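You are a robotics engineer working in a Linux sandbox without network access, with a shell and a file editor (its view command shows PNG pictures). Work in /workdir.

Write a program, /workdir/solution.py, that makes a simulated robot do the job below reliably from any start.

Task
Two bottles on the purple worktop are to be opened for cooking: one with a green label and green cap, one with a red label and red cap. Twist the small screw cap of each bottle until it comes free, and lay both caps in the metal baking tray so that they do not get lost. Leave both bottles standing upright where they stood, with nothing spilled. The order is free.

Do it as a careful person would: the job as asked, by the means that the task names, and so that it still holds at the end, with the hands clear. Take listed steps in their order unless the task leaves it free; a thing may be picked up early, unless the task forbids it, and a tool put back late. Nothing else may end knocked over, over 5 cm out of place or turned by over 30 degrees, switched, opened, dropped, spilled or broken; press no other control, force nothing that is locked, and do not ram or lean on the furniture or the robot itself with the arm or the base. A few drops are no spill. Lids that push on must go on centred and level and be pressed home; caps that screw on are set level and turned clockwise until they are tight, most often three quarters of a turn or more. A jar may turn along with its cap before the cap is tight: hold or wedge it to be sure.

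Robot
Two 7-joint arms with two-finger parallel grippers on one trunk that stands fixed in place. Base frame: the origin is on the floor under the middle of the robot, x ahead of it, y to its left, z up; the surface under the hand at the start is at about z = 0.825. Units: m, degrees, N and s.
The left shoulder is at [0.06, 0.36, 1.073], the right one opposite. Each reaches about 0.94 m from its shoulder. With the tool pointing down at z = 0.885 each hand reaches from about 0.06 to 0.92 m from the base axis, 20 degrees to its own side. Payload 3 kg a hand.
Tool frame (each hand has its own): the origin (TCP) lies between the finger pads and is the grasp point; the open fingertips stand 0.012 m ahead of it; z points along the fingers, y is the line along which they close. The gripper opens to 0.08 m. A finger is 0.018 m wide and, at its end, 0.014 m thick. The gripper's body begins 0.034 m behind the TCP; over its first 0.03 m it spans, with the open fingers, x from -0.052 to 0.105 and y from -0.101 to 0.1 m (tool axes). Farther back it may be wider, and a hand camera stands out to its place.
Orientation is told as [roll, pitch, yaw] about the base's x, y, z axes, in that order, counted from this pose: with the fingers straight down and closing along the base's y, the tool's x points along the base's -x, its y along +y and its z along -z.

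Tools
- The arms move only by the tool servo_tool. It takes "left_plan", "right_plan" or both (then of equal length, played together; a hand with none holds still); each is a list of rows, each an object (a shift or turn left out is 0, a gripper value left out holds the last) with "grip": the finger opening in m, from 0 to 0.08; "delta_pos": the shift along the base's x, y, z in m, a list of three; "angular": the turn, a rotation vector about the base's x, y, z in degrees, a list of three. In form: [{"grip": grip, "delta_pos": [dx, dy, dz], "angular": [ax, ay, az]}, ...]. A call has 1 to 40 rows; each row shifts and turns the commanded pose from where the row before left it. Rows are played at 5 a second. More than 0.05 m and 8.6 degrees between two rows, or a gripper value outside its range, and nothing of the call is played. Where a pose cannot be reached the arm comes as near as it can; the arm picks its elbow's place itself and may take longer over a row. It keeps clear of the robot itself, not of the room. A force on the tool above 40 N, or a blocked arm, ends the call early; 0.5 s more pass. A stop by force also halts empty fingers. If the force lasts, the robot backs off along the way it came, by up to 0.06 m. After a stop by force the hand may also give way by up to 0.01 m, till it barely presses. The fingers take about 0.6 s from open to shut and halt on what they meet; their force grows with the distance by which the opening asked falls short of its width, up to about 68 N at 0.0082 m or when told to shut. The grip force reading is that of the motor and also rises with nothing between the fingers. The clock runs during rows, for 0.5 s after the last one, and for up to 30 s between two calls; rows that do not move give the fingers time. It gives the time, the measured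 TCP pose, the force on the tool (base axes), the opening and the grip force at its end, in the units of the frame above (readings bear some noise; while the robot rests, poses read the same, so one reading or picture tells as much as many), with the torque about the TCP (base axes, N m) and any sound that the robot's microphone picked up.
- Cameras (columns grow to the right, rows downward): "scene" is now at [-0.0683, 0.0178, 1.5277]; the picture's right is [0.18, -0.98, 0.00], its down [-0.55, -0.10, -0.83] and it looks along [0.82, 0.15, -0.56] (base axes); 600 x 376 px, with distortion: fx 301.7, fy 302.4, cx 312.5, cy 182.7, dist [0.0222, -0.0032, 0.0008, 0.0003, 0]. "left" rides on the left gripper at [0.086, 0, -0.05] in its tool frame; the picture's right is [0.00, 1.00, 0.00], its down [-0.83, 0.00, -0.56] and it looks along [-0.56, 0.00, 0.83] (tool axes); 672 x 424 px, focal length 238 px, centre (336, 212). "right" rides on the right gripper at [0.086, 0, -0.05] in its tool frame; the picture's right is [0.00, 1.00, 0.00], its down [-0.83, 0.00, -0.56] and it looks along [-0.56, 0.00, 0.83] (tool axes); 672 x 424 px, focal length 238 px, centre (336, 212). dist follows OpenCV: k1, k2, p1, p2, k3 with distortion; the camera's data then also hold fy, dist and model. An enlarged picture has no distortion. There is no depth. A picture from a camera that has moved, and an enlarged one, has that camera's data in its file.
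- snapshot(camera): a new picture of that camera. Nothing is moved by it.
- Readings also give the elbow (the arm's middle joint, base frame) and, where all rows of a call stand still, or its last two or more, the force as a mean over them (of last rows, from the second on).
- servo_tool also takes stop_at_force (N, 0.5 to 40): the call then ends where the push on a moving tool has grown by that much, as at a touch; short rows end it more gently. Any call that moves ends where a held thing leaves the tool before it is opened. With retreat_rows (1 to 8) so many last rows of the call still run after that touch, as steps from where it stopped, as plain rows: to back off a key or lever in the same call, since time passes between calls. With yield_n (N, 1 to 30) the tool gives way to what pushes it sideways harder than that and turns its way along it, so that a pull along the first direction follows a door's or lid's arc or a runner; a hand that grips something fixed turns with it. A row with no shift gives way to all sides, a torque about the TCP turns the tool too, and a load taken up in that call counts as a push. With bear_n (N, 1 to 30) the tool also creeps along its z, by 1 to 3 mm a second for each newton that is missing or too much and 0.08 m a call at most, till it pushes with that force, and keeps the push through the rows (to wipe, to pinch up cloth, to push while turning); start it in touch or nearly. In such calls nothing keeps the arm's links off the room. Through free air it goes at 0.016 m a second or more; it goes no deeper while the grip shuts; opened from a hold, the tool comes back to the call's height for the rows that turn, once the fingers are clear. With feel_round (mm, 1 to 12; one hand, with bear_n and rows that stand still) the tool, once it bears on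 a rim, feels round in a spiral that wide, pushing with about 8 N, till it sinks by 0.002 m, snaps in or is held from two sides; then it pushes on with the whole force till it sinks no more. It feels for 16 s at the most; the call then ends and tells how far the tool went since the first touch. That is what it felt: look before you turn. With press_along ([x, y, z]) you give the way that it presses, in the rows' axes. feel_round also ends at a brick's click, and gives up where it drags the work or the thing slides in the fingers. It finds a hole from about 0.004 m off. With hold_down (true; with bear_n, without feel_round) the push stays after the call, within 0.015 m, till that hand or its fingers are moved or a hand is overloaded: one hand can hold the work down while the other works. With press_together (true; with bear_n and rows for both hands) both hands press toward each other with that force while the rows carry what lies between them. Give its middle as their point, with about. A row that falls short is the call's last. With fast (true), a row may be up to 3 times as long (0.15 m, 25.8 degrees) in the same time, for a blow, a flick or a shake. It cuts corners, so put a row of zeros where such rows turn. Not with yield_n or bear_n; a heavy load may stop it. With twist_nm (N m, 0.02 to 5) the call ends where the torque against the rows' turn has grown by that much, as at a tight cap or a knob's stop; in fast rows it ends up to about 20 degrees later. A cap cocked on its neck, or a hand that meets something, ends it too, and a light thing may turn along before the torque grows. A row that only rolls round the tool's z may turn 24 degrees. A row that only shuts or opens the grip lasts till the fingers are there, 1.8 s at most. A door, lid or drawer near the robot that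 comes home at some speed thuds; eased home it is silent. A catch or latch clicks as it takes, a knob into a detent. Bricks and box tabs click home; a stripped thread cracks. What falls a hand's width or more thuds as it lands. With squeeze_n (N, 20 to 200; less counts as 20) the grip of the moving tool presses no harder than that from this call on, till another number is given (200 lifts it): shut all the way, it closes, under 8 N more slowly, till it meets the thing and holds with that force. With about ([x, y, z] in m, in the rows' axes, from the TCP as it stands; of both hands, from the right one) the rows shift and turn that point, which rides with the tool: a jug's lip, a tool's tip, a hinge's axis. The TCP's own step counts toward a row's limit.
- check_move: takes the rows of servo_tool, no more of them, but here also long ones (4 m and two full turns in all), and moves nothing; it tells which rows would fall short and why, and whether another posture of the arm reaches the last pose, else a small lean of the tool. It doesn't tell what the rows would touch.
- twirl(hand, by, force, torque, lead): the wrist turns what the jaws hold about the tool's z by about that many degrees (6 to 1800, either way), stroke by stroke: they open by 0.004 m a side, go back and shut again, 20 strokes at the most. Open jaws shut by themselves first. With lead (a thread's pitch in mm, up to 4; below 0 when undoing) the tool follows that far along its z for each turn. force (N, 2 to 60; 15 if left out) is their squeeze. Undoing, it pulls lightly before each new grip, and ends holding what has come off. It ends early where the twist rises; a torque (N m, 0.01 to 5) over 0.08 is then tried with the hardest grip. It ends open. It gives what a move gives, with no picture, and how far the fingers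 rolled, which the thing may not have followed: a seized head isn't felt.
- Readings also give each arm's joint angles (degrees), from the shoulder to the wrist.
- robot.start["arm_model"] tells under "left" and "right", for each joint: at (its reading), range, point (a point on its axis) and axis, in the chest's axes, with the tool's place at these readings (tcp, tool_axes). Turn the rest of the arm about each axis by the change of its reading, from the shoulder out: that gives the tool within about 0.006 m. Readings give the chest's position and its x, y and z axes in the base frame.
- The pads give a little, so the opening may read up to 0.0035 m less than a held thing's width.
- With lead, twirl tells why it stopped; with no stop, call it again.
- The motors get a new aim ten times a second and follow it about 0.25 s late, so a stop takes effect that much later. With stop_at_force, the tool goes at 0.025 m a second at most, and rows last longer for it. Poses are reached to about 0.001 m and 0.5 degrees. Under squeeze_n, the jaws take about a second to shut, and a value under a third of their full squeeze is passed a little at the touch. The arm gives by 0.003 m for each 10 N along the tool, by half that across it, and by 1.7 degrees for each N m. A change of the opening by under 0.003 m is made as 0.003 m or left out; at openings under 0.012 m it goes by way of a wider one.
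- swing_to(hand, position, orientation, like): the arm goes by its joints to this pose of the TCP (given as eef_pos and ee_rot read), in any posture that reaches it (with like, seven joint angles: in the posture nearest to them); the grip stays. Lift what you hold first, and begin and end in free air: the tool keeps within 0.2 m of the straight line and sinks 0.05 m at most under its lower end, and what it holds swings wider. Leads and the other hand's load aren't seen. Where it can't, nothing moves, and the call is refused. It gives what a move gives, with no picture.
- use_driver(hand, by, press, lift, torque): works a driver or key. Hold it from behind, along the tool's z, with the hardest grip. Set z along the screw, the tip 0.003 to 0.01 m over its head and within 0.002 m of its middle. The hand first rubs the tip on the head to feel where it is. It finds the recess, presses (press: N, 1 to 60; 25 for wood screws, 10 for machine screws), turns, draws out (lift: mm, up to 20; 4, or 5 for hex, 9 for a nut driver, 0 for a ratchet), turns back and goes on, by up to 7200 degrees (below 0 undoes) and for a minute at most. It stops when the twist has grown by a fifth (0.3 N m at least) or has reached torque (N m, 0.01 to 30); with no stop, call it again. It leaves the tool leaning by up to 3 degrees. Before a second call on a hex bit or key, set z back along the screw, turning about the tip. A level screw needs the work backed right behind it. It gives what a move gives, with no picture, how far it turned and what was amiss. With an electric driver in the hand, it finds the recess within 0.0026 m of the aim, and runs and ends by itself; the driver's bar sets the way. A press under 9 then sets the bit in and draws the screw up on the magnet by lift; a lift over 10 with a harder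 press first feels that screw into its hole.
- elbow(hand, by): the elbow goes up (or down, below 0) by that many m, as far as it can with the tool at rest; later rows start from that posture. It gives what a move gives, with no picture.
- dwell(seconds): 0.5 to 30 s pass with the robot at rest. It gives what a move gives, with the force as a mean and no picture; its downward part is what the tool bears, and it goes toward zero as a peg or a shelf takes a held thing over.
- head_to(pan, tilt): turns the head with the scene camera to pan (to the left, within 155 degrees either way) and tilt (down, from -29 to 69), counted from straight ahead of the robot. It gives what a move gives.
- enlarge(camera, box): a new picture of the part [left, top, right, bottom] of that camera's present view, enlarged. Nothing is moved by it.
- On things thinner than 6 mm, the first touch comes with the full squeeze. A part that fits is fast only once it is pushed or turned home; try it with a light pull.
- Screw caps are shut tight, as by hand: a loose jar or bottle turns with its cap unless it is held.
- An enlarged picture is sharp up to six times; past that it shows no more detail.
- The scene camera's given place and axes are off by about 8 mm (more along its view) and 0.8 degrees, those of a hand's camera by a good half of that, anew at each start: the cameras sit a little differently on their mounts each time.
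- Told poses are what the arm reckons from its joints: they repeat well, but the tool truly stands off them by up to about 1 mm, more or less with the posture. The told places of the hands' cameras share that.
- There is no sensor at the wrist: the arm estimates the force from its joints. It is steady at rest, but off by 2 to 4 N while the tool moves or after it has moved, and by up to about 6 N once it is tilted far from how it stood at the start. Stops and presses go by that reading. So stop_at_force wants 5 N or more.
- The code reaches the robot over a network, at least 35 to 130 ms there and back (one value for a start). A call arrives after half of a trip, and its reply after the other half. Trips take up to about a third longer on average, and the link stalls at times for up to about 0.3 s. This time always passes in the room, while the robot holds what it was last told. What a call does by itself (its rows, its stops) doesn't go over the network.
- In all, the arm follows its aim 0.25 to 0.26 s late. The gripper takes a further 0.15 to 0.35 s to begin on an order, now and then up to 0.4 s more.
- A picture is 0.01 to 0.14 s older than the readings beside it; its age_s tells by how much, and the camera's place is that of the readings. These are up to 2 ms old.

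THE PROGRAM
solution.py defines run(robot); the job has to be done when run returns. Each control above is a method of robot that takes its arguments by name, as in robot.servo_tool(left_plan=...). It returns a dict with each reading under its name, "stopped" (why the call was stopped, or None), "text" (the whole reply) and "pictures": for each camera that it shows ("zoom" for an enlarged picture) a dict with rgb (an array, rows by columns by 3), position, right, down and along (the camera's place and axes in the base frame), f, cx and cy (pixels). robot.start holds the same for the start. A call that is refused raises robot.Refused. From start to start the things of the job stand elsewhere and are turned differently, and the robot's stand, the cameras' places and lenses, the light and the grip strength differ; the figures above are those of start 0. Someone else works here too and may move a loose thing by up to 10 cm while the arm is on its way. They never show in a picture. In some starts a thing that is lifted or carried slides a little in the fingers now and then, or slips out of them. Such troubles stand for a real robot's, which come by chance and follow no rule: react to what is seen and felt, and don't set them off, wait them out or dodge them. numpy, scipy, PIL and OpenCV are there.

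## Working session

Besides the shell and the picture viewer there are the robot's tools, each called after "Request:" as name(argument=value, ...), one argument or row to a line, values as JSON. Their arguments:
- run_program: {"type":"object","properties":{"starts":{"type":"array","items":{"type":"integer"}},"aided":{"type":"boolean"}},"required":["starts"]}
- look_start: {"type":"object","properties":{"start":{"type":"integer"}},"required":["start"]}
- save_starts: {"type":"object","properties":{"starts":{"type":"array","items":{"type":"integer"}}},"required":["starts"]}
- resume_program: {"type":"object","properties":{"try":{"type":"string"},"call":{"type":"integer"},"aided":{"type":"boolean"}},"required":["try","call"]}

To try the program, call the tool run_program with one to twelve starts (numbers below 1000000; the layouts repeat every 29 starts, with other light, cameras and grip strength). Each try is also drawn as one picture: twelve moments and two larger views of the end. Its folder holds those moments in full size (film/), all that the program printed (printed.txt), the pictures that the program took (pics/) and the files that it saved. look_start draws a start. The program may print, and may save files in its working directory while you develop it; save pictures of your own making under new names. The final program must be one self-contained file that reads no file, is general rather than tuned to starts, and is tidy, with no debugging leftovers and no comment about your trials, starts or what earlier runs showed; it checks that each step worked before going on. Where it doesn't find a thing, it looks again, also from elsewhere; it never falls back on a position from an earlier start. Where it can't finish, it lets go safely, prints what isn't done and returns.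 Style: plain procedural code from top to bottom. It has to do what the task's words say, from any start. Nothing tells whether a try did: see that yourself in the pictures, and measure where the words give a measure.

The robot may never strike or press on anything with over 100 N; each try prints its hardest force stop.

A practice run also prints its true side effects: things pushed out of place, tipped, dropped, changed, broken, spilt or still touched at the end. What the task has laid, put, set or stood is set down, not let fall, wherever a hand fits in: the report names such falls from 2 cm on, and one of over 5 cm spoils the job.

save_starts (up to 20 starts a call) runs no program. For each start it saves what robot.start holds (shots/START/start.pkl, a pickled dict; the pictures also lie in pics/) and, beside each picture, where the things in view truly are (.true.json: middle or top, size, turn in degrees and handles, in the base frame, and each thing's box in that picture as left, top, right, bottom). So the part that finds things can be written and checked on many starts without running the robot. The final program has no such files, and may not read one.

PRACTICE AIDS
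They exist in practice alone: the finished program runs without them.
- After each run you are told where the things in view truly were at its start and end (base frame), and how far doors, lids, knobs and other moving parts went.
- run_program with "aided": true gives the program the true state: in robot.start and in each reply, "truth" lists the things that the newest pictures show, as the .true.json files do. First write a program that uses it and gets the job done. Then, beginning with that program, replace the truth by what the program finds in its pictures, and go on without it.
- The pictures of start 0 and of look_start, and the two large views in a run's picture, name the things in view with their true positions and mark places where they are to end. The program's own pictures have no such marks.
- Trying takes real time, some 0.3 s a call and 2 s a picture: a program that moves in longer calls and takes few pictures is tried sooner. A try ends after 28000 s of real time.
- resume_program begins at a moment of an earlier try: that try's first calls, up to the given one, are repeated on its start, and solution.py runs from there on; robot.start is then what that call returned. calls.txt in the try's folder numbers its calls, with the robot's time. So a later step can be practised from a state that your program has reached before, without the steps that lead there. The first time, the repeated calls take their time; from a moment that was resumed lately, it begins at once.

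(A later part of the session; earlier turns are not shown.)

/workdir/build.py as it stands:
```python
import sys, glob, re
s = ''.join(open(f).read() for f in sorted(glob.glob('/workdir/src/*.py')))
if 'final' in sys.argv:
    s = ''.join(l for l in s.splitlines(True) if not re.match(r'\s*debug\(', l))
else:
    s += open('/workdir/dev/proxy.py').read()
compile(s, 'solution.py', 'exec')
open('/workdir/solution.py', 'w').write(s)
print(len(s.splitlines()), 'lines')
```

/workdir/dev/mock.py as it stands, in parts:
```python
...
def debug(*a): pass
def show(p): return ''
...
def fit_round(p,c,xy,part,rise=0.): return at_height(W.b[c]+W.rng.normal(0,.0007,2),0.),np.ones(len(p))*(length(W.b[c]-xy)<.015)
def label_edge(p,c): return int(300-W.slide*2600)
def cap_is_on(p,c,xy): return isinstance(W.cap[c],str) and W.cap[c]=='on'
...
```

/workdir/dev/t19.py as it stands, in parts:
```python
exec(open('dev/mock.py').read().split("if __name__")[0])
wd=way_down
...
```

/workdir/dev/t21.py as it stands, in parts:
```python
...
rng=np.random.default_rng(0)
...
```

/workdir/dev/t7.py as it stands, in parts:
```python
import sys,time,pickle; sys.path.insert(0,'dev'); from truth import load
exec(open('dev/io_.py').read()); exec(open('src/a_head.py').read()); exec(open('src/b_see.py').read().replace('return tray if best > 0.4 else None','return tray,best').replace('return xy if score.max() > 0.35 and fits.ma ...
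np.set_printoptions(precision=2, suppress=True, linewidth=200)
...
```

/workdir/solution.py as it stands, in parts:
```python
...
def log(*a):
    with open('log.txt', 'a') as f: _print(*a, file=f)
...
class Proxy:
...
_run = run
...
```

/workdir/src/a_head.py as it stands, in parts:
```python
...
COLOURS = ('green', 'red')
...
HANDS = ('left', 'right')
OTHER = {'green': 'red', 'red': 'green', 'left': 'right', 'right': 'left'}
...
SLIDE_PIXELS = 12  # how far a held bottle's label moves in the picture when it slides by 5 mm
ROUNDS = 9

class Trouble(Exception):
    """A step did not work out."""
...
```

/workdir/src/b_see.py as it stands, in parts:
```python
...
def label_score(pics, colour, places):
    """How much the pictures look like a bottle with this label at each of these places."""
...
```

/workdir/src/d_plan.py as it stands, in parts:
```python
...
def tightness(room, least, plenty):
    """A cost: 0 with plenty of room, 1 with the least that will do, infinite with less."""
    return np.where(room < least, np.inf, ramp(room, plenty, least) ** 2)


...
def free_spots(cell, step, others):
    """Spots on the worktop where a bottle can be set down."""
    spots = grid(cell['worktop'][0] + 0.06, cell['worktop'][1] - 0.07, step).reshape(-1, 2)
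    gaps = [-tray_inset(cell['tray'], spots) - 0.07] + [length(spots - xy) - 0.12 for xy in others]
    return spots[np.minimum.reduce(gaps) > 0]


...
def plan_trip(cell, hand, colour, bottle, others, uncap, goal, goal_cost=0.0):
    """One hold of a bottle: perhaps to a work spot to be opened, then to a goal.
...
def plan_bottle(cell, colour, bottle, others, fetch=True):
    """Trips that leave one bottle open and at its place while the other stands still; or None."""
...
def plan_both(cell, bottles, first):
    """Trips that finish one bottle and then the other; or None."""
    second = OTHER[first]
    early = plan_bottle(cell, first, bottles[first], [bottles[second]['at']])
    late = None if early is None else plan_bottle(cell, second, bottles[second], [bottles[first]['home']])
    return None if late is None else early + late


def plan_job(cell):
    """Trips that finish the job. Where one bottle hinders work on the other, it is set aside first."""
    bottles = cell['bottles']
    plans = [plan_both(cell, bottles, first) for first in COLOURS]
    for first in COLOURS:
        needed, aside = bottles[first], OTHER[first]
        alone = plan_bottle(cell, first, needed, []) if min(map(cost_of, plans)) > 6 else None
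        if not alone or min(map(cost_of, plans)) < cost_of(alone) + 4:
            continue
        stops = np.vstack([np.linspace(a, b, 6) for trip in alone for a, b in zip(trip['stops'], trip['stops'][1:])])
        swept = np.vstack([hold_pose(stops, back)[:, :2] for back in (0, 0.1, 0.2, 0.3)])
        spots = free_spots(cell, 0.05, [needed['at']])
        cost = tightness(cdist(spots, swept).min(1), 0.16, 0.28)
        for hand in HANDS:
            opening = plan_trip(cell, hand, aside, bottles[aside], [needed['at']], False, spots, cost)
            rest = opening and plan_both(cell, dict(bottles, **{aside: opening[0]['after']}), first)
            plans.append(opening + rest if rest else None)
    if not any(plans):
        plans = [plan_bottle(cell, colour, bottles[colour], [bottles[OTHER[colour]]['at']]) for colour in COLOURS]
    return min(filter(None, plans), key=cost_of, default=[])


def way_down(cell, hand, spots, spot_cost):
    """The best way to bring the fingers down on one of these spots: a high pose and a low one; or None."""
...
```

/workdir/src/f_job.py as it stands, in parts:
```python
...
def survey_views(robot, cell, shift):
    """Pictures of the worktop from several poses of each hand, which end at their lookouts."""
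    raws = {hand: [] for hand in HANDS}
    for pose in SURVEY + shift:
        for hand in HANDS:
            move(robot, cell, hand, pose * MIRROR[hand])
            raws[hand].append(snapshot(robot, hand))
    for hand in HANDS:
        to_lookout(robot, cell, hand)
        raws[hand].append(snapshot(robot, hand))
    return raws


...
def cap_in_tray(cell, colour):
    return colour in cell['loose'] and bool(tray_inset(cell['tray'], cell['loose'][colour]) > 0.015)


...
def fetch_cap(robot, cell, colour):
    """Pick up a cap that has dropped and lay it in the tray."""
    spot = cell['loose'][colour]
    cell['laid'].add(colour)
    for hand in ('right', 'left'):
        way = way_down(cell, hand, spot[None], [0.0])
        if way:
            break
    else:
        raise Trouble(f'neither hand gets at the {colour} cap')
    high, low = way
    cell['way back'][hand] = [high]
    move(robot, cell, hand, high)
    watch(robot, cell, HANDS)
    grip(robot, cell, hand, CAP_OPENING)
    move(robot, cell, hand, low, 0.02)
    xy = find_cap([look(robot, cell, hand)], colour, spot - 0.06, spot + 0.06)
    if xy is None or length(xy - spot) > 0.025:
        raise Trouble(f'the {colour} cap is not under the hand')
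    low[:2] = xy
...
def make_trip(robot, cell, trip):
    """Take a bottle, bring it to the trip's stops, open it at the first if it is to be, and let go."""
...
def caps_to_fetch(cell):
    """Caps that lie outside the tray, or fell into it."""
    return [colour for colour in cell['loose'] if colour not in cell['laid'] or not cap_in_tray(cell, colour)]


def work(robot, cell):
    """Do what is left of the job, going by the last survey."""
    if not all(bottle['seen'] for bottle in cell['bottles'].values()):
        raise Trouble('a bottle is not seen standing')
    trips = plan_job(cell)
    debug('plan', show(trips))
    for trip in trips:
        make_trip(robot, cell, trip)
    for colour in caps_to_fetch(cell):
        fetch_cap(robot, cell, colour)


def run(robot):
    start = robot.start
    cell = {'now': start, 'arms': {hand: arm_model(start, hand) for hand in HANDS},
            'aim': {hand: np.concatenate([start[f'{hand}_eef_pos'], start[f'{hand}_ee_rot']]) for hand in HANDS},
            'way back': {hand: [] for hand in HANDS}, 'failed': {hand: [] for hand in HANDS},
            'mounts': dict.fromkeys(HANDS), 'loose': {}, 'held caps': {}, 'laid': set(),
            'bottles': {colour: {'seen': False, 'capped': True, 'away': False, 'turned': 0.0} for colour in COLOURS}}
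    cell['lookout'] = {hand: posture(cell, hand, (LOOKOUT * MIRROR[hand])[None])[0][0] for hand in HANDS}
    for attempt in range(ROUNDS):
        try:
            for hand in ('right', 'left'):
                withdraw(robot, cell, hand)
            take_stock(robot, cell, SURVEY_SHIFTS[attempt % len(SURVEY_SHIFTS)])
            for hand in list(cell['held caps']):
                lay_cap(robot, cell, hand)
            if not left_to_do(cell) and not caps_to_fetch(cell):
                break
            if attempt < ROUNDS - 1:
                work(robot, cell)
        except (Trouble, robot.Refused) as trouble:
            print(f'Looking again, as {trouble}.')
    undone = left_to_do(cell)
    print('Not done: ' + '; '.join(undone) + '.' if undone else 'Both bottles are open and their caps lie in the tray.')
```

```bash
cd /workdir && python3 - <<'EOF'
def rep(a,b):
    global s
    assert s.count(a)==1,a
    s=s.replace(a,b)
p='src/d_plan.py'; s=open(p).read()
rep("""def plan_job(cell):
""","""def plan_aside(cell, hand, colour, needed):
    \"\"\"A trip that sets a bottle down well away from the points where room is needed; or None.\"\"\"
    others = [cell['bottles'][OTHER[colour]]['at']]
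    spots = free_spots(cell, 0.05, others)
    cost = tightness(cdist(spots, needed).min(1), 0.16, 0.28)
    return plan_trip(cell, hand, colour, cell['bottles'][colour], others, False, spots, cost)


def plan_job(cell):
""")
rep("""        needed, aside = bottles[first], OTHER[first]
        alone = plan_bottle(cell, first, needed, []) if min(map(cost_of, plans)) > 6 else None
""","""        alone = plan_bottle(cell, first, bottles[first], []) if min(map(cost_of, plans)) > 6 else None
""")
rep("""        spots = free_spots(cell, 0.05, [needed['at']])
        cost = tightness(cdist(spots, swept).min(1), 0.16, 0.28)
        for hand in HANDS:
            opening = plan_trip(cell, hand, aside, bottles[aside], [needed['at']], False, spots, cost)
            rest = opening and plan_both(cell, dict(bottles, **{aside: opening[0]['after']}), first)
""","""        for hand in HANDS:
            opening = plan_aside(cell, hand, OTHER[first], swept)
            rest = opening and plan_both(cell, {**bottles, OTHER[first]: opening[0]['after']}, first)
""")
s+='''

def way_to_cap(cell, colour):
    """A hand that gets at a lying cap, with its high and its low pose; or None."""
    for hand in ('right', 'left'):
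        way = way_down(cell, hand, cell['loose'][colour][None], [0.0])
        if way:
            return hand, *way
    return None


def plan_room(cell, colour):
    """Trips that set a bottle aside, if that bottle is what keeps the hands from a lying cap."""
    if not way_to_cap(cell, colour):
        for aside in COLOURS:
            if way_to_cap({**cell, 'bottles': {OTHER[aside]: cell['bottles'][OTHER[aside]]}}, colour):
                return min((plan_aside(cell, hand, aside, [cell['loose'][colour]]) for hand in HANDS), key=cost_of) or []
    return []
'''
open(p,'w').write(s)
p='src/f_job.py'; s=open(p).read()
rep("""    spot = cell['loose'][colour]
    cell['laid'].add(colour)
    for hand in ('right', 'left'):
        way = way_down(cell, hand, spot[None], [0.0])
        if way:
            break
    else:
        raise Trouble(f'neither hand gets at the {colour} cap')
    high, low = way
""","""    spot, way = cell['loose'][colour], way_to_cap(cell, colour)
    if way is None:
        raise Trouble(f'neither hand gets at the {colour} cap')
    hand, high, low = way
""")
rep("""    \"\"\"Caps that lie outside the tray, or fell into it.\"\"\"
    return [colour for colour in cell['loose'] if colour not in cell['laid'] or not cap_in_tray(cell, colour)]
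""","""    \"\"\"Caps that lie outside the tray or fell into it, unless fetching them has failed too often.\"\"\"
    return [colour for colour in cell['loose'] if cell['fetches'].count(colour) < FETCH_TRIES
            and not (colour in cell['laid'] and cap_in_tray(cell, colour))]
""")
rep("""    trips = plan_job(cell)
    debug('plan', show(trips))
    for trip in trips:
        make_trip(robot, cell, trip)
    for colour in caps_to_fetch(cell):
        fetch_cap(robot, cell, colour)
""","""    for colour in caps_to_fetch(cell):
        cell['fetches'].append(colour)
        for trip in plan_room(cell, colour):
            make_trip(robot, cell, trip)
        fetch_cap(robot, cell, colour)
    trips = plan_job(cell)
    debug('plan', show(trips))
    for trip in trips:
        make_trip(robot, cell, trip)
""")
rep("'laid': set(),","'laid': set(), 'fetches': [],")
open(p,'w').write(s)
p='src/a_head.py'; s=open(p).read()
rep("ROUNDS = 9","ROUNDS, FETCH_TRIES = 10, 3")
open(p,'w').write(s)
p='dev/mock.py'; s=open(p).read()
rep("def label_edge(","def label_score(p,c,xy): return np.ones(1)\ndef label_edge(")
open(p,'w').write(s)
EOF
export OMP_NUM_THREADS=1; timeout 550 python3 dev/mock.py 3 3 $(seq 0 14) > dev/o1.txt & timeout 550 python3 dev/mock.py 3 3 $(seq 15 28) > dev/o2.txt; wait; cat dev/o1.txt dev/o2.txt | sed -E "s/'slide@[0-9]+',? ?//g" | cut -c1-520
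```

```text
0 FAIL 124 ['move tray@13', 'move red@29', 'move tray@30', 'move red@33', 'slip [ 0.589 -0.254]@77', 'refuse', ] 2 > the tray has been moved. > the red bottle has been moved.  
1 FAIL 255 ['refuse', 'move tray@47', 'stuck', 'stuck', 'refuse', 'refuse', 'stuck', 'slip [ 0.634 -0.04 ]@133', 'slip [ 0.653 -0.359]@165', 'slip [ 0.61  -0.215]@192', 'refuse', 'slip [ 0.615 -0.177]@217', ] 7 > the green cap is not seen in the tray. > no way. > no way. > the green cap does not lift off. > the right hand was stopped: left the tool. > the right hand was stopped: left the tool. > the right hand was stopped: left the tool.  
2 FAIL 38 [] 0  
3 FAIL 149 ['slip [ 0.769 -0.388]@46', 'slip [ 0.65  -0.417]@75', 'move red@82', 'move red@113', 'refuse', 'refuse', ] 4 > the right hand was stopped: left the tool. > the right hand was stopped: left the tool. > the red bottle has been moved. > no way.  
4 FAIL 291 ['move green@7', 'refuse', 'refuse', 'move red@12', 'refuse', 'move red@29', 'refuse', 'move red@41', 'refuse', 'move green@56', 'stuck', 'slip [0.639 0.151]@105', 'move red@125', 'slip [0.675 0.063]@173', 'move red@178', 'slip [0.631 0.119]@197', 'move green@205', 'slip [ 0.739 -0.425]@223', 'move tray@258', 'stuck', 'slip [0.6   0.012]@269'] 10 > the red bottle has been moved. > no way. > the red bottle has been moved. > the green bottle has been moved. > the green cap does not lift off. > the right ha
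5 OK 268 ['slip [ 0.597 -0.181]@41', 'refuse', 'refuse', 'slip [ 0.601 -0.211]@71', 'refuse', 'slip [ 0.615 -0.259]@96', 'move red@115', 'slip [ 0.718 -0.282]@121', 'move red@135', 'refuse', 'stuck', 'stuck', 'slip [ 0.757 -0.347]@244'] 7  
6 FAIL 233 ['move tray@7', 'slip [ 0.611 -0.319]@61', 'move green@64', 'stuck', 'slip [ 0.698 -0.409]@142', 'move tray@160', 'move tray@165', 'move red@181', 'slip [ 0.82  -0.336]@203', ] 5 > the right hand was stopped: left the tool. > the right hand was stopped: left the tool. > the green cap is not under the hand. > the red bottle has been moved. > the right hand was stopped: left the tool.  
7 FAIL 316 ['refuse', 'slip [ 0.814 -0.521]@33', 'move green@53', 'slip [ 0.709 -0.523]@64', 'move green@66', 'refuse', 'slip [ 0.69  -0.549]@91', 'slip [ 0.721 -0.516]@118', 'move green@127', 'move tray@137', 'move red@145', 'move red@179', 'refuse', 'move tray@190', 'move tray@196', 'stuck', 'move green@261', 'slip [ 0.657 -0.447]@270', 'move tray@271', 'move green@280', 'move green@289', 'refuse', 'slip [ 0.627 -0.568]@299'] 10 > the right hand was stopped: left the tool. > the right hand was stopped: left the t
8 FAIL 22 [] 0  
9 FAIL 257 ['slip [ 0.658 -0.168]@29', 'move green@46', 'slip [ 0.693 -0.157]@59', 'slip [ 0.826 -0.176]@84', 'slip [ 0.736 -0.383]@111', 'move tray@117', 'refuse', 'refuse', 'move green@172', 'move tray@173', 'move tray@174', 'slip [ 0.734 -0.383]@183', 'move tray@202', 'slip [ 0.926 -0.502]@218', 'move red@247', 'refuse'] 10 > the right hand was stopped: left the tool. > the right hand was stopped: left the tool. > the right hand was stopped: left the tool. > the right hand was stopped: left the tool. > no way. >
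10 FAIL 78 ['refuse', 'move red@14', 'refuse', ] 1 > the red bottle has been moved.  
11 FAIL 199 ['refuse', 'move tray@41', 'refuse', 'refuse', 'stuck', 'slip [ 0.748 -0.084]@93', 'move red@132', 'move tray@194'] 7 > the tray has been moved. > no way. > the red cap does not lift off. > neither hand gets at the red cap. > neither hand gets at the red cap. > neither hand gets at the red cap. Not done: the red cap is not in the tray.  
12 FAIL 391 ['move tray@3', 'slip [ 0.809 -0.451]@50', 'slip [ 0.793 -0.436]@83', 'move red@100', 'move tray@108', 'slip [ 0.591 -0.314]@122', 'stuck', 'stuck', 'refuse', 'stuck', 'slip [ 0.614 -0.036]@258', 'move tray@259', 'slip [ 0.724 -0.383]@324', 'move tray@337', 'slip [ 0.771 -0.317]@350', 'refuse', 'slip [ 0.653 -0.347]@374'] 10 > the green cap is not seen in the tray. > the right hand was stopped: left the tool. > the red bottle has been moved. > the right hand was stopped: left the tool. > the red cap is 
13 FAIL 24 ['refuse', ] 0  
14 OK 254 ['stuck', 'stuck', 'move tray@89', 'slip [ 0.602 -0.385]@98', 'slip [ 0.731 -0.416]@128', 'move tray@132', 'refuse', 'stuck', 'move green@206', 'move tray@213', 'slip [ 0.614 -0.445]@217', 'refuse', ] 4  
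15 FAIL 177 ['slip [ 0.866 -0.404]@32', 'refuse', 'move red@74', 'refuse', 'move tray@117', 'slip [ 0.644 -0.042]@124', 'refuse', 'move tray@163', 'move red@171'] 10 > the green cap is not seen in the tray. > neither hand gets at the green cap. > neither hand gets at the green cap. > neither hand gets at the green cap. > no way. > the right hand was stopped: left the tool. > neither hand gets at the red cap. > neither hand gets at the red cap. > neither hand gets at the red cap. Not done: the red bottle is not in i
16 FAIL 48 [] 0  
17 FAIL 29 [] 0  
18 OK 220 ['slip [ 0.571 -0.061]@29', 'refuse', 'slip [ 0.6  -0.04]@58', 'refuse', 'slip [0.592 0.005]@82', 'move green@100', 'slip [ 0.768 -0.566]@110', 'refuse', 'refuse', 'move tray@130', 'refuse', 'slip [ 0.823 -0.423]@175', 'refuse'] 10  
19 FAIL 41 ['refuse', 'refuse', ] 1 > no way.  
20 FAIL 177 ['stuck', 'slip [ 0.64  -0.382]@69', 'slip [ 0.651 -0.202]@105', 'move red@121', 'refuse', 'move red@147', 'refuse', ] 3 > the green cap is not seen in the tray. > the green cap is not seen in the tray. > the red bottle has been moved.  
21 FAIL 102 ['move red@54', ] 1 > the red bottle has been moved.  
22 FAIL 129 ['move green@11', 'move red@15', 'refuse', 'slip [ 0.629 -0.511]@49', 'move tray@63', 'move red@73', 'slip [ 0.643 -0.557]@79', ] 3 > the green bottle has been moved. > the right hand was stopped: left the tool. > the right hand was stopped: left the tool.  
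23 OK 290 ['move tray@32', 'slip [ 0.674 -0.304]@32', 'refuse', 'move tray@45', 'slip [ 0.598 -0.254]@62', 'slip [ 0.648 -0.381]@89', 'move green@97', 'refuse', 'refuse', 'move tray@216', 'slip [ 0.649 -0.549]@218', 'move tray@240', ] 7  
24 OK 251 ['slip [ 0.613 -0.498]@32', 'refuse', 'slip [ 0.717 -0.45 ]@115', 'move green@116', 'move green@134', 'slip [ 0.759 -0.468]@147', 'refuse', 'slip [ 0.783 -0.579]@175', 'refuse', 'move tray@209', 'refuse', 'refuse', 'refuse'] 8  
25 FAIL 159 ['slip [ 0.767 -0.058]@77', 'refuse', ] 1 > the red cap does not lift off.  
26 FAIL 193 ['move green@13', 'slip [ 0.704 -0.512]@80', 'slip [ 0.638 -0.659]@113', 'move red@124', 'move red@139', ] 4 > the green bottle has been moved. > the right hand was stopped: left the tool. > the right hand was stopped: left the tool. > the red bottle has been moved.  
27 FAIL 58 [] 0  
28 FAIL 23 [] 0  Traceback (most recent call last):
  File "/workdir/src/f_job.py", line 176, in carry
    let_go(robot, cell, hand, stop)
    ~~~~~~^^^^^^^^^^^^^^^^^^^^^^^^^
  File "/workdir/src/f_job.py", line 144, in let_go
    grip(robot, cell, hand, 0.08)
    ~~~~^^^^^^^^^^^^^^^^^^^^^^^^^
  File "/workdir/src/e_move.py", line 62, in grip
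    cell['now'] = robot.servo_tool(**{f'{hand}_plan': [{'grip': opening}, {}, {}]}, squeeze_n=squeeze)
                  ~~~~~~~~~~~~~~~~^^^^^^^^^^^^^^^^^^^^^^^^^^^^^^^^^^^^^^^^^^^^^^^^^^^^^^^^^^^^^^^^^^^^
  File "/workdir/dev/mock.py", line 66, in servo_tool
    if held and held[0]=='b': assert s.p[h][2]<HOLD_Z+.002,'bottle let fall'; s.slide=0
                                     ^^^^^^^^^^^^^^^^^^^^^
AssertionError: bottle let fall
Traceback (most recent call last):
  File "/workdir/src/f_job.py", line 176, in carry
    let_go(robot, cell, hand, stop)
    ~~~~~~^^^^^^^^^^^^^^^^^^^^^^^^^
  File "/workdir/src/f_job.py", line 144, in let_go
    grip(robot, cell, hand, 0.08)
    ~~~~^^^^^^^^^^^^^^^^^^^^^^^^^
  File "/workdir/src/e_move.py", line 62, in grip
    cell['now'] = robot.servo_tool(**{f'{hand}_plan': [{'grip': opening}, {}, {}]}, squeeze_n=squeeze)
                  ~~~~~~~~~~~~~~~~^^^^^^^^^^^^^^^^^^^^^^^^^^^^^^^^^^^^^^^^^^^^^^^^^^^^^^^^^^^^^^^^^^^^
  File "/workdir/dev/mock.py", line 66, in servo_tool
    if held and held[0]=='b': assert s.p[h][2]<HOLD_Z+.002,'bottle let fall'; s.slide=0
                                     ^^^^^^^^^^^^^^^^^^^^^
AssertionError: bottle let fall
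Traceback (most recent call last):
  File "/workdir/src/f_job.py", line 176, in carry
    let_go(robot, cell, hand, stop)
    ~~~~~~^^^^^^^^^^^^^^^^^^^^^^^^^
  File "/workdir/src/f_job.py", line 144, in let_go
    grip(robot, cell, hand, 0.08)
    ~~~~^^^^^^^^^^^^^^^^^^^^^^^^^
  File "/workdir/src/e_move.py", line 62, in grip
    cell['now'] = robot.servo_tool(**{f'{hand}_plan': [{'grip': opening}, {}, {}]}, squeeze_n=squeeze)
                  ~~~~~~~~~~~~~~~~^^^^^^^^^^^^^^^^^^^^^^^^^^^^^^^^^^^^^^^^^^^^^^^^^^^^^^^^^^^^^^^^^^^^
  File "/workdir/dev/mock.py", line 66, in servo_tool
    if held and held[0]=='b': assert s.p[h][2]<HOLD_Z+.002,'bottle let fall'; s.slide=0
                                     ^^^^^^^^^^^^^^^^^^^^^
AssertionError: bottle let fall
Traceback (most recent call last):
  File "/workdir/src/f_job.py", line 176, in carry
    let_go(robot, cell, hand, stop)
    ~~~~~~^^^^^^^^^^^^^^^^^^^^^^^^^
  File "/workdir/src/f_job.py", line 144, in let_go
    grip(robot, cell, hand, 0.08)
    ~~~~^^^^^^^^^^^^^^^^^^^^^^^^^
  File "/workdir/src/e_move.py", line 62, in grip
    cell['now'] = robot.servo_tool(**{f'{hand}_plan': [{'grip': opening}, {}, {}]}, squeeze_n=squeeze)
                  ~~~~~~~~~~~~~~~~^^^^^^^^^^^^^^^^^^^^^^^^^^^^^^^^^^^^^^^^^^^^^^^^^^^^^^^^^^^^^^^^^^^^
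  File "/workdir/dev/mock.py", line 66, in servo_tool
    if held and held[0]=='b': assert s.p[h][2]<HOLD_Z+.002,'bottle let fall'; s.slide=0
                                     ^^^^^^^^^^^^^^^^^^^^^
AssertionError: bottle let fall
Traceback (most recent call last):
  File "/workdir/src/f_job.py", line 176, in carry
    let_go(robot, cell, hand, stop)
    ~~~~~~^^^^^^^^^^^^^^^^^^^^^^^^^
  File "/workdir/src/f_job.py", line 144, in let_go
    grip(robot, cell, hand, 0.08)
    ~~~~^^^^^^^^^^^^^^^^^^^^^^^^^
  File "/workdir/src/e_move.py", line 62, in grip
    cell['now'] = robot.servo_tool(**{f'{hand}_plan': [{'grip': opening}, {}, {}]}, squeeze_n=squeeze)
                  ~~~~~~~~~~~~~~~~^^^^^^^^^^^^^^^^^^^^^^^^^^^^^^^^^^^^^^^^^^^^^^^^^^^^^^^^^^^^^^^^^^^^
  File "/workdir/dev/mock.py", line 66, in servo_tool
    if held and held[0]=='b': assert s.p[h][2]<HOLD_Z+.002,'bottle let fall'; s.slide=0
                                     ^^^^^^^^^^^^^^^^^^^^^
AssertionError: bottle let fall
Traceback (most recent call last):
  File "/workdir/src/f_job.py", line 176, in carry
    let_go(robot, cell, hand, stop)
    ~~~~~~^^^^^^^^^^^^^^^^^^^^^^^^^
  File "/workdir/src/f_job.py", line 144, in let_go
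    grip(robot, cell, hand, 0.08)
    ~~~~^^^^^^^^^^^^^^^^^^^^^^^^^
  File "/workdir/src/e_move.py", line 62, in grip
    cell['now'] = robot.servo_tool(**{f'{hand}_plan': [{'grip': opening}, {}, {}]}, squeeze_n=squeeze)
                  ~~~~~~~~~~~~~~~~^^^^^^^^^^^^^^^^^^^^^^^^^^^^^^^^^^^^^^^^^^^^^^^^^^^^^^^^^^^^^^^^^^^^
  File "/workdir/dev/mock.py", line 66, in servo_tool
    if held and held[0]=='b': assert s.p[h][2]<HOLD_Z+.002,'bottle let fall'; s.slide=0
                                     ^^^^^^^^^^^^^^^^^^^^^
AssertionError: bottle let fall
Traceback (most recent call last):
  File "/workdir/src/f_job.py", line 176, in carry
    let_go(robot, cell, hand, stop)
    ~~~~~~^^^^^^^^^^^^^^^^^^^^^^^^^
  File "/workdir/src/f_job.py", line 144, in let_go
    grip(robot, cell, hand, 0.08)
    ~~~~^^^^^^^^^^^^^^^^^^^^^^^^^
  File "/workdir/src/e_move.py", line 62, in grip
    cell['now'] = robot.servo_tool(**{f'{hand}_plan': [{'grip': opening}, {}, {}]}, squeeze_n=squeeze)
                  ~~~~~~~~~~~~~~~~^^^^^^^^^^^^^^^^^^^^^^^^^^^^^^^^^^^^^^^^^^^^^^^^^^^^^^^^^^^^^^^^^^^^
  File "/workdir/dev/mock.py", line 66, in servo_tool
    if held and held[0]=='b': assert s.p[h][2]<HOLD_Z+.002,'bottle let fall'; s.slide=0
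                                     ^^^^^^^^^^^^^^^^^^^^^
AssertionError: bottle let fall
Traceback (most recent call last):
  File "/workdir/src/f_job.py", line 176, in carry
    let_go(robot, cell, hand, stop)
    ~~~~~~^^^^^^^^^^^^^^^^^^^^^^^^^
  File "/workdir/src/f_job.py", line 144, in let_go
    grip(robot, cell, hand, 0.08)
    ~~~~^^^^^^^^^^^^^^^^^^^^^^^^^
  File "/workdir/src/e_move.py", line 62, in grip
    cell['now'] = robot.servo_tool(**{f'{hand}_plan': [{'grip': opening}, {}, {}]}, squeeze_n=squeeze)
                  ~~~~~~~~~~~~~~~~^^^^^^^^^^^^^^^^^^^^^^^^^^^^^^^^^^^^^^^^^^^^^^^^^^^^^^^^^^^^^^^^^^^^
  File "/workdir/dev/mock.py", line 66, in servo_tool
    if held and held[0]=='b': assert s.p[h][2]<HOLD_Z+.002,'bottle let fall'; s.slide=0
                                     ^^^^^^^^^^^^^^^^^^^^^
AssertionError: bottle let fall
Traceback (most recent call last):
  File "/workdir/src/f_job.py", line 176, in carry
    let_go(robot, cell, hand, stop)
    ~~~~~~^^^^^^^^^^^^^^^^^^^^^^^^^
  File "/workdir/src/f_job.py", line 144, in let_go
    grip(robot, cell, hand, 0.08)
    ~~~~^^^^^^^^^^^^^^^^^^^^^^^^^
  File "/workdir/src/e_move.py", line 62, in grip
    cell['now'] = robot.servo_tool(**{f'{hand}_plan': [{'grip': opening}, {}, {}]}, squeeze_n=squeeze)
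                  ~~~~~~~~~~~~~~~~^^^^^^^^^^^^^^^^^^^^^^^^^^^^^^^^^^^^^^^^^^^^^^^^^^^^^^^^^^^^^^^^^^^^
  File "/workdir/dev/mock.py", line 66, in servo_tool
    if held and held[0]=='b': assert s.p[h][2]<HOLD_Z+.002,'bottle let fall'; s.slide=0
                                     ^^^^^^^^^^^^^^^^^^^^^
AssertionError: bottle let fall
Traceback (most recent call last):
  File "/workdir/src/f_job.py", line 176, in carry
    let_go(robot, cell, hand, stop)
    ~~~~~~^^^^^^^^^^^^^^^^^^^^^^^^^
  File "/workdir/src/f_job.py", line 144, in let_go
    grip(robot, cell, hand, 0.08)
    ~~~~^^^^^^^^^^^^^^^^^^^^^^^^^
  File "/workdir/src/e_move.py", line 62, in grip
    cell['now'] = robot.servo_tool(**{f'{hand}_plan': [{'grip': opening}, {}, {}]}, squeeze_n=squeeze)
                  ~~~~~~~~~~~~~~~~^^^^^^^^^^^^^^^^^^^^^^^^^^^^^^^^^^^^^^^^^^^^^^^^^^^^^^^^^^^^^^^^^^^^
  File "/workdir/dev/mock.py", line 66, in servo_tool
    if held and held[0]=='b': assert s.p[h][2]<HOLD_Z+.002,'bottle let fall'; s.slide=0
                                     ^^^^^^^^^^^^^^^^^^^^^
AssertionError: bottle let fall
Traceback (most recent call last):
  File "/workdir/src/f_job.py", line 176, in carry
    let_go(robot, cell, hand, stop)
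    ~~~~~~^^^^^^^^^^^^^^^^^^^^^^^^^
  File "/workdir/src/f_job.py", line 144, in let_go
    grip(robot, cell, hand, 0.08)
    ~~~~^^^^^^^^^^^^^^^^^^^^^^^^^
  File "/workdir/src/e_move.py", line 62, in grip
    cell['now'] = robot.servo_tool(**{f'{hand}_plan': [{'grip': opening}, {}, {}]}, squeeze_n=squeeze)
                  ~~~~~~~~~~~~~~~~^^^^^^^^^^^^^^^^^^^^^^^^^^^^^^^^^^^^^^^^^^^^^^^^^^^^^^^^^^^^^^^^^^^^
  File "/workdir/dev/mock.py", line 66, in servo_tool
    if held and held[0]=='b': assert s.p[h][2]<HOLD_Z+.002,'bottle let fall'; s.slide=0
                                     ^^^^^^^^^^^^^^^^^^^^^
AssertionError: bottle let fall
Traceback (most recent call last):
  File "/workdir/src/f_job.py", line 176, in carry
    let_go(robot, cell, hand, stop)
    ~~~~~~^^^^^^^^^^^^^^^^^^^^^^^^^
  File "/workdir/src/f_job.py", line 144, in let_go
    grip(robot, cell, hand, 0.08)
    ~~~~^^^^^^^^^^^^^^^^^^^^^^^^^
  File "/workdir/src/e_move.py", line 62, in grip
    cell['now'] = robot.servo_tool(**{f'{hand}_plan': [{'grip': opening}, {}, {}]}, squeeze_n=squeeze)
                  ~~~~~~~~~~~~~~~~^^^^^^^^^^^^^^^^^^^^^^^^^^^^^^^^^^^^^^^^^^^^^^^^^^^^^^^^^^^^^^^^^^^^
  File "/workdir/dev/mock.py", line 66, in servo_tool
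    if held and held[0]=='b': assert s.p[h][2]<HOLD_Z+.002,'bottle let fall'; s.slide=0
                                     ^^^^^^^^^^^^^^^^^^^^^
AssertionError: bottle let fall
Traceback (most recent call last):
  File "/workdir/src/f_job.py", line 176, in carry
    let_go(robot, cell, hand, stop)
    ~~~~~~^^^^^^^^^^^^^^^^^^^^^^^^^
  File "/workdir/src/f_job.py", line 144, in let_go
    grip(robot, cell, hand, 0.08)
    ~~~~^^^^^^^^^^^^^^^^^^^^^^^^^
  File "/workdir/src/e_move.py", line 62, in grip
    cell['now'] = robot.servo_tool(**{f'{hand}_plan': [{'grip': opening}, {}, {}]}, squeeze_n=squeeze)
                  ~~~~~~~~~~~~~~~~^^^^^^^^^^^^^^^^^^^^^^^^^^^^^^^^^^^^^^^^^^^^^^^^^^^^^^^^^^^^^^^^^^^^
  File "/workdir/dev/mock.py", line 66, in servo_tool
    if held and held[0]=='b': assert s.p[h][2]<HOLD_Z+.002,'bottle let fall'; s.slide=0
                                     ^^^^^^^^^^^^^^^^^^^^^
AssertionError: bottle let fall
Traceback (most recent call last):
  File "/workdir/src/f_job.py", line 176, in carry
    let_go(robot, cell, hand, stop)
    ~~~~~~^^^^^^^^^^^^^^^^^^^^^^^^^
  File "/workdir/src/f_job.py", line 144, in let_go
    grip(robot, cell, hand, 0.08)
    ~~~~^^^^^^^^^^^^^^^^^^^^^^^^^
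  File "/workdir/src/e_move.py", line 62, in grip
    cell['now'] = robot.servo_tool(**{f'{hand}_plan': [{'grip': opening}, {}, {}]}, squeeze_n=squeeze)
                  ~~~~~~~~~~~~~~~~^^^^^^^^^^^^^^^^^^^^^^^^^^^^^^^^^^^^^^^^^^^^^^^^^^^^^^^^^^^^^^^^^^^^
  File "/workdir/dev/mock.py", line 66, in servo_tool
    if held and held[0]=='b': assert s.p[h][2]<HOLD_Z+.002,'bottle let fall'; s.slide=0
                                     ^^^^^^^^^^^^^^^^^^^^^
AssertionError: bottle let fall
Traceback (most recent call last):
  File "/workdir/src/f_job.py", line 176, in carry
    let_go(robot, cell, hand, stop)
    ~~~~~~^^^^^^^^^^^^^^^^^^^^^^^^^
  File "/workdir/src/f_job.py", line 144, in let_go
    grip(robot, cell, hand, 0.08)
    ~~~~^^^^^^^^^^^^^^^^^^^^^^^^^
  File "/workdir/src/e_move.py", line 62, in grip
    cell['now'] = robot.servo_tool(**{f'{hand}_plan': [{'grip': opening}, {}, {}]}, squeeze_n=squeeze)
                  ~~~~~~~~~~~~~~~~^^^^^^^^^^^^^^^^^^^^^^^^^^^^^^^^^^^^^^^^^^^^^^^^^^^^^^^^^^^^^^^^^^^^
  File "/workdir/dev/mock.py", line 66, in servo_tool
    if held and held[0]=='b': assert s.p[h][2]<HOLD_Z+.002,'bottle let fall'; s.slide=0
                                     ^^^^^^^^^^^^^^^^^^^^^
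AssertionError: bottle let fall
Traceback (most recent call last):
  File "/workdir/src/f_job.py", line 176, in carry
    let_go(robot, cell, hand, stop)
    ~~~~~~^^^^^^^^^^^^^^^^^^^^^^^^^
  File "/workdir/src/f_job.py", line 144, in let_go
    grip(robot, cell, hand, 0.08)
    ~~~~^^^^^^^^^^^^^^^^^^^^^^^^^
  File "/workdir/src/e_move.py", line 62, in grip
    cell['now'] = robot.servo_tool(**{f'{hand}_plan': [{'grip': opening}, {}, {}]}, squeeze_n=squeeze)
                  ~~~~~~~~~~~~~~~~^^^^^^^^^^^^^^^^^^^^^^^^^^^^^^^^^^^^^^^^^^^^^^^^^^^^^^^^^^^^^^^^^^^^
  File "/workdir/dev/mock.py", line 66, in servo_tool
    if held and held[0]=='b': assert s.p[h][2]<HOLD_Z+.002,'bottle let fall'; s.slide=0
                                     ^^^^^^^^^^^^^^^^^^^^^
AssertionError: bottle let fall
Traceback (most recent call last):
  File "/workdir/src/f_job.py", line 176, in carry
    let_go(robot, cell, hand, stop)
    ~~~~~~^^^^^^^^^^^^^^^^^^^^^^^^^
  File "/workdir/src/f_job.py", line 144, in let_go
    grip(robot, cell, hand, 0.08)
    ~~~~^^^^^^^^^^^^^^^^^^^^^^^^^
  File "/workdir/src/e_move.py", line 62, in grip
    cell['now'] = robot.servo_tool(**{f'{hand}_plan': [{'grip': opening}, {}, {}]}, squeeze_n=squeeze)
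                  ~~~~~~~~~~~~~~~~^^^^^^^^^^^^^^^^^^^^^^^^^^^^^^^^^^^^^^^^^^^^^^^^^^^^^^^^^^^^^^^^^^^^
  File "/workdir/dev/mock.py", line 66, in servo_tool
    if held and held[0]=='b': assert s.p[h][2]<HOLD_Z+.002,'bottle let fall'; s.slide=0
                                     ^^^^^^^^^^^^^^^^^^^^^
AssertionError: bottle let fall
Traceback (most recent call last):
  File "/workdir/src/f_job.py", line 176, in carry
    let_go(robot, cell, hand, stop)
    ~~~~~~^^^^^^^^^^^^^^^^^^^^^^^^^
  File "/workdir/src/f_job.py", line 144, in let_go
    grip(robot, cell, hand, 0.08)
    ~~~~^^^^^^^^^^^^^^^^^^^^^^^^^
  File "/workdir/src/e_move.py", line 62, in grip
    cell['now'] = robot.servo_tool(**{f'{hand}_plan': [{'grip': opening}, {}, {}]}, squeeze_n=squeeze)
                  ~~~~~~~~~~~~~~~~^^^^^^^^^^^^^^^^^^^^^^^^^^^^^^^^^^^^^^^^^^^^^^^^^^^^^^^^^^^^^^^^^^^^
  File "/workdir/dev/mock.py", line 66, in servo_tool
    if held and held[0]=='b': assert s.p[h][2]<HOLD_Z+.002,'bottle let fall'; s.slide=0
                                     ^^^^^^^^^^^^^^^^^^^^^
AssertionError: bottle let fall
Traceback (most recent call last):
  File "/workdir/src/f_job.py", line 176, in carry
    let_go(robot, cell, hand, stop)
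    ~~~~~~^^^^^^^^^^^^^^^^^^^^^^^^^
  File "/workdir/src/f_job.py", line 144, in let_go
    grip(robot, cell, hand, 0.08)
    ~~~~^^^^^^^^^^^^^^^^^^^^^^^^^
  File "/workdir/src/e_move.py", line 62, in grip
    cell['now'] = robot.servo_tool(**{f'{hand}_plan': [{'grip': opening}, {}, {}]}, squeeze_n=squeeze)
                  ~~~~~~~~~~~~~~~~^^^^^^^^^^^^^^^^^^^^^^^^^^^^^^^^^^^^^^^^^^^^^^^^^^^^^^^^^^^^^^^^^^^^
  File "/workdir/dev/mock.py", line 66, in servo_tool
    if held and held[0]=='b': assert s.p[h][2]<HOLD_Z+.002,'bottle let fall'; s.slide=0
                                     ^^^^^^^^^^^^^^^^^^^^^
AssertionError: bottle let fall
Traceback (most recent call last):
  File "/workdir/src/f_job.py", line 176, in carry
    let_go(robot, cell, hand, stop)
    ~~~~~~^^^^^^^^^^^^^^^^^^^^^^^^^
  File "/workdir/src/f_job.py", line 144, in let_go
    grip(robot, cell, hand, 0.08)
    ~~~~^^^^^^^^^^^^^^^^^^^^^^^^^
  File "/workdir/src/e_move.py", line 62, in grip
    cell['now'] = robot.servo_tool(**{f'{hand}_plan': [{'grip': opening}, {}, {}]}, squeeze_n=squeeze)
                  ~~~~~~~~~~~~~~~~^^^^^^^^^^^^^^^^^^^^^^^^^^^^^^^^^^^^^^^^^^^^^^^^^^^^^^^^^^^^^^^^^^^^
  File "/workdir/dev/mock.py", line 66, in servo_tool
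    if held and held[0]=='b': assert s.p[h][2]<HOLD_Z+.002,'bottle let fall'; s.slide=0
                                     ^^^^^^^^^^^^^^^^^^^^^
AssertionError: bottle let fall
```

```bash
cd /workdir && sed -i "s/assert s.p\[h\]\[2\]<HOLD_Z+.002,'bottle let fall'/assert s.p[h][2]-s.slide<HOLD_Z+.002,'bottle let fall'/" dev/mock.py; export OMP_NUM_THREADS=1; timeout 550 python3 dev/mock.py 4 1 $(seq 0 14) > dev/o1.txt 2>dev/e1.txt & timeout 550 python3 dev/mock.py 4 1 $(seq 15 28) > dev/o2.txt 2>dev/e2.txt; wait; cat dev/o1.txt dev/o2.txt | grep -c OK; cat dev/o1.txt dev/o2.txt | grep "FAIL\|SHORT" | sed -E "s/'slide@[0-9]+',? ?//g" | cut -c1-620; tail -qn1 dev/e1.txt dev/e2.txt
```

```text
27
3 OK 240 ['refuse', 'refuse', 'move red@42', 'move green@122', 'slip [ 0.603 -0.087]@128'] 4  SHORT 0.091 ('right', array([   0.675,   -0.426,    1.13 ,    0.   ,    0.   , -136.241]), array([ -29.803,   11.646,   26.085,   96.107,   -5.324,   73.469, -209.   ]), ['<module>', 'run', 'withdraw', 'play'])
10 OK 219 ['slip [0.657 0.103]@70', 'slip [ 0.754 -0.175]@132', ] 2  SHORT 0.049 ('right', array([   0.725,   -0.194,    1.13 ,    0.   ,    0.   , -121.05 ]), array([  -6.958,   26.451,   27.896,   76.369,  -12.213,   80.101, -209.   ]), ['<module>', 'run', 'withdraw', 'play'])
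18 FAIL 343 ['move tray@30', 'slip [ 0.732 -0.362]@30', 'refuse', 'slip [ 0.697 -0.294]@88', 'refuse', 'slip [ 0.542 -0.258]@223', ] 8 > the right hand was stopped: left the tool. > no way. > the right hand was stopped: left the tool. > the red cap is not seen in the tray. > the right hand was stopped: left the tool. > the red cap is not seen in the tray. > the red cap is not seen in the tray. Not done: the red cap is not in the tray.  
24 FAIL 193 ['slip [ 0.984 -0.681]@70'] 5 > the red cap is not seen in the tray. > neither hand gets at the red cap. > neither hand gets at the red cap. > neither hand gets at the red cap. Not done: the red cap is not in the tray.  
```

```bash
cd /workdir && sed -i 's/ROUNDS, FETCH_TRIES = 10, 3/ROUNDS, FETCH_TRIES = 10, 4/' src/a_head.py && cat > dev/drop.py <<'EOF'

# ======== development only: the hand lets a cap go in mid-air once, to practise the recovery
class Dropper:
    def __init__(s, robot):
        s.r = robot; s.start = robot.start; s.Refused = robot.Refused
        s.rng = np.random.default_rng(int(robot.start['pictures']['scene']['rgb'].sum()) % 100000)
        s.cap = s.rng.integers(1, 3); s.move = s.rng.choice([1, 2, 2, 2, 3]); s.twirls = 0; s.moves = 0
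    def __getattr__(s, name): return getattr(s.r, name)
    def twirl(s, **kw):
        s.twirls += 1; s.moves = -2
        return s.r.twirl(**kw)
    def servo_tool(s, **kw):
        if s.twirls == s.cap and 'right_plan' in kw:
            s.moves += 1
            if s.moves == s.move:
                rows = kw['right_plan']; k = s.rng.integers(1, len(rows)); s.cap = -1
                s.r.servo_tool(right_plan=rows[:k] + [{'grip': 0.04}])
                r = dict(s.r.servo_tool(right_plan=[{'grip': 0.0}, {}], squeeze_n=45))
                log('DROPPED in move', s.move, 'row', k, 'of', len(rows), r['right_eef_pos'])
                r['stopped'] = 'the held thing left the tool'
                return r
        return s.r.servo_tool(**kw)
def run(robot):
    _run(Proxy(Dropper(robot)))
EOF
python3 build.py && cat dev/drop.py >> solution.py && python3 -c "compile(open('solution.py').read(),'s','exec')"
```

```text
1227 lines
```

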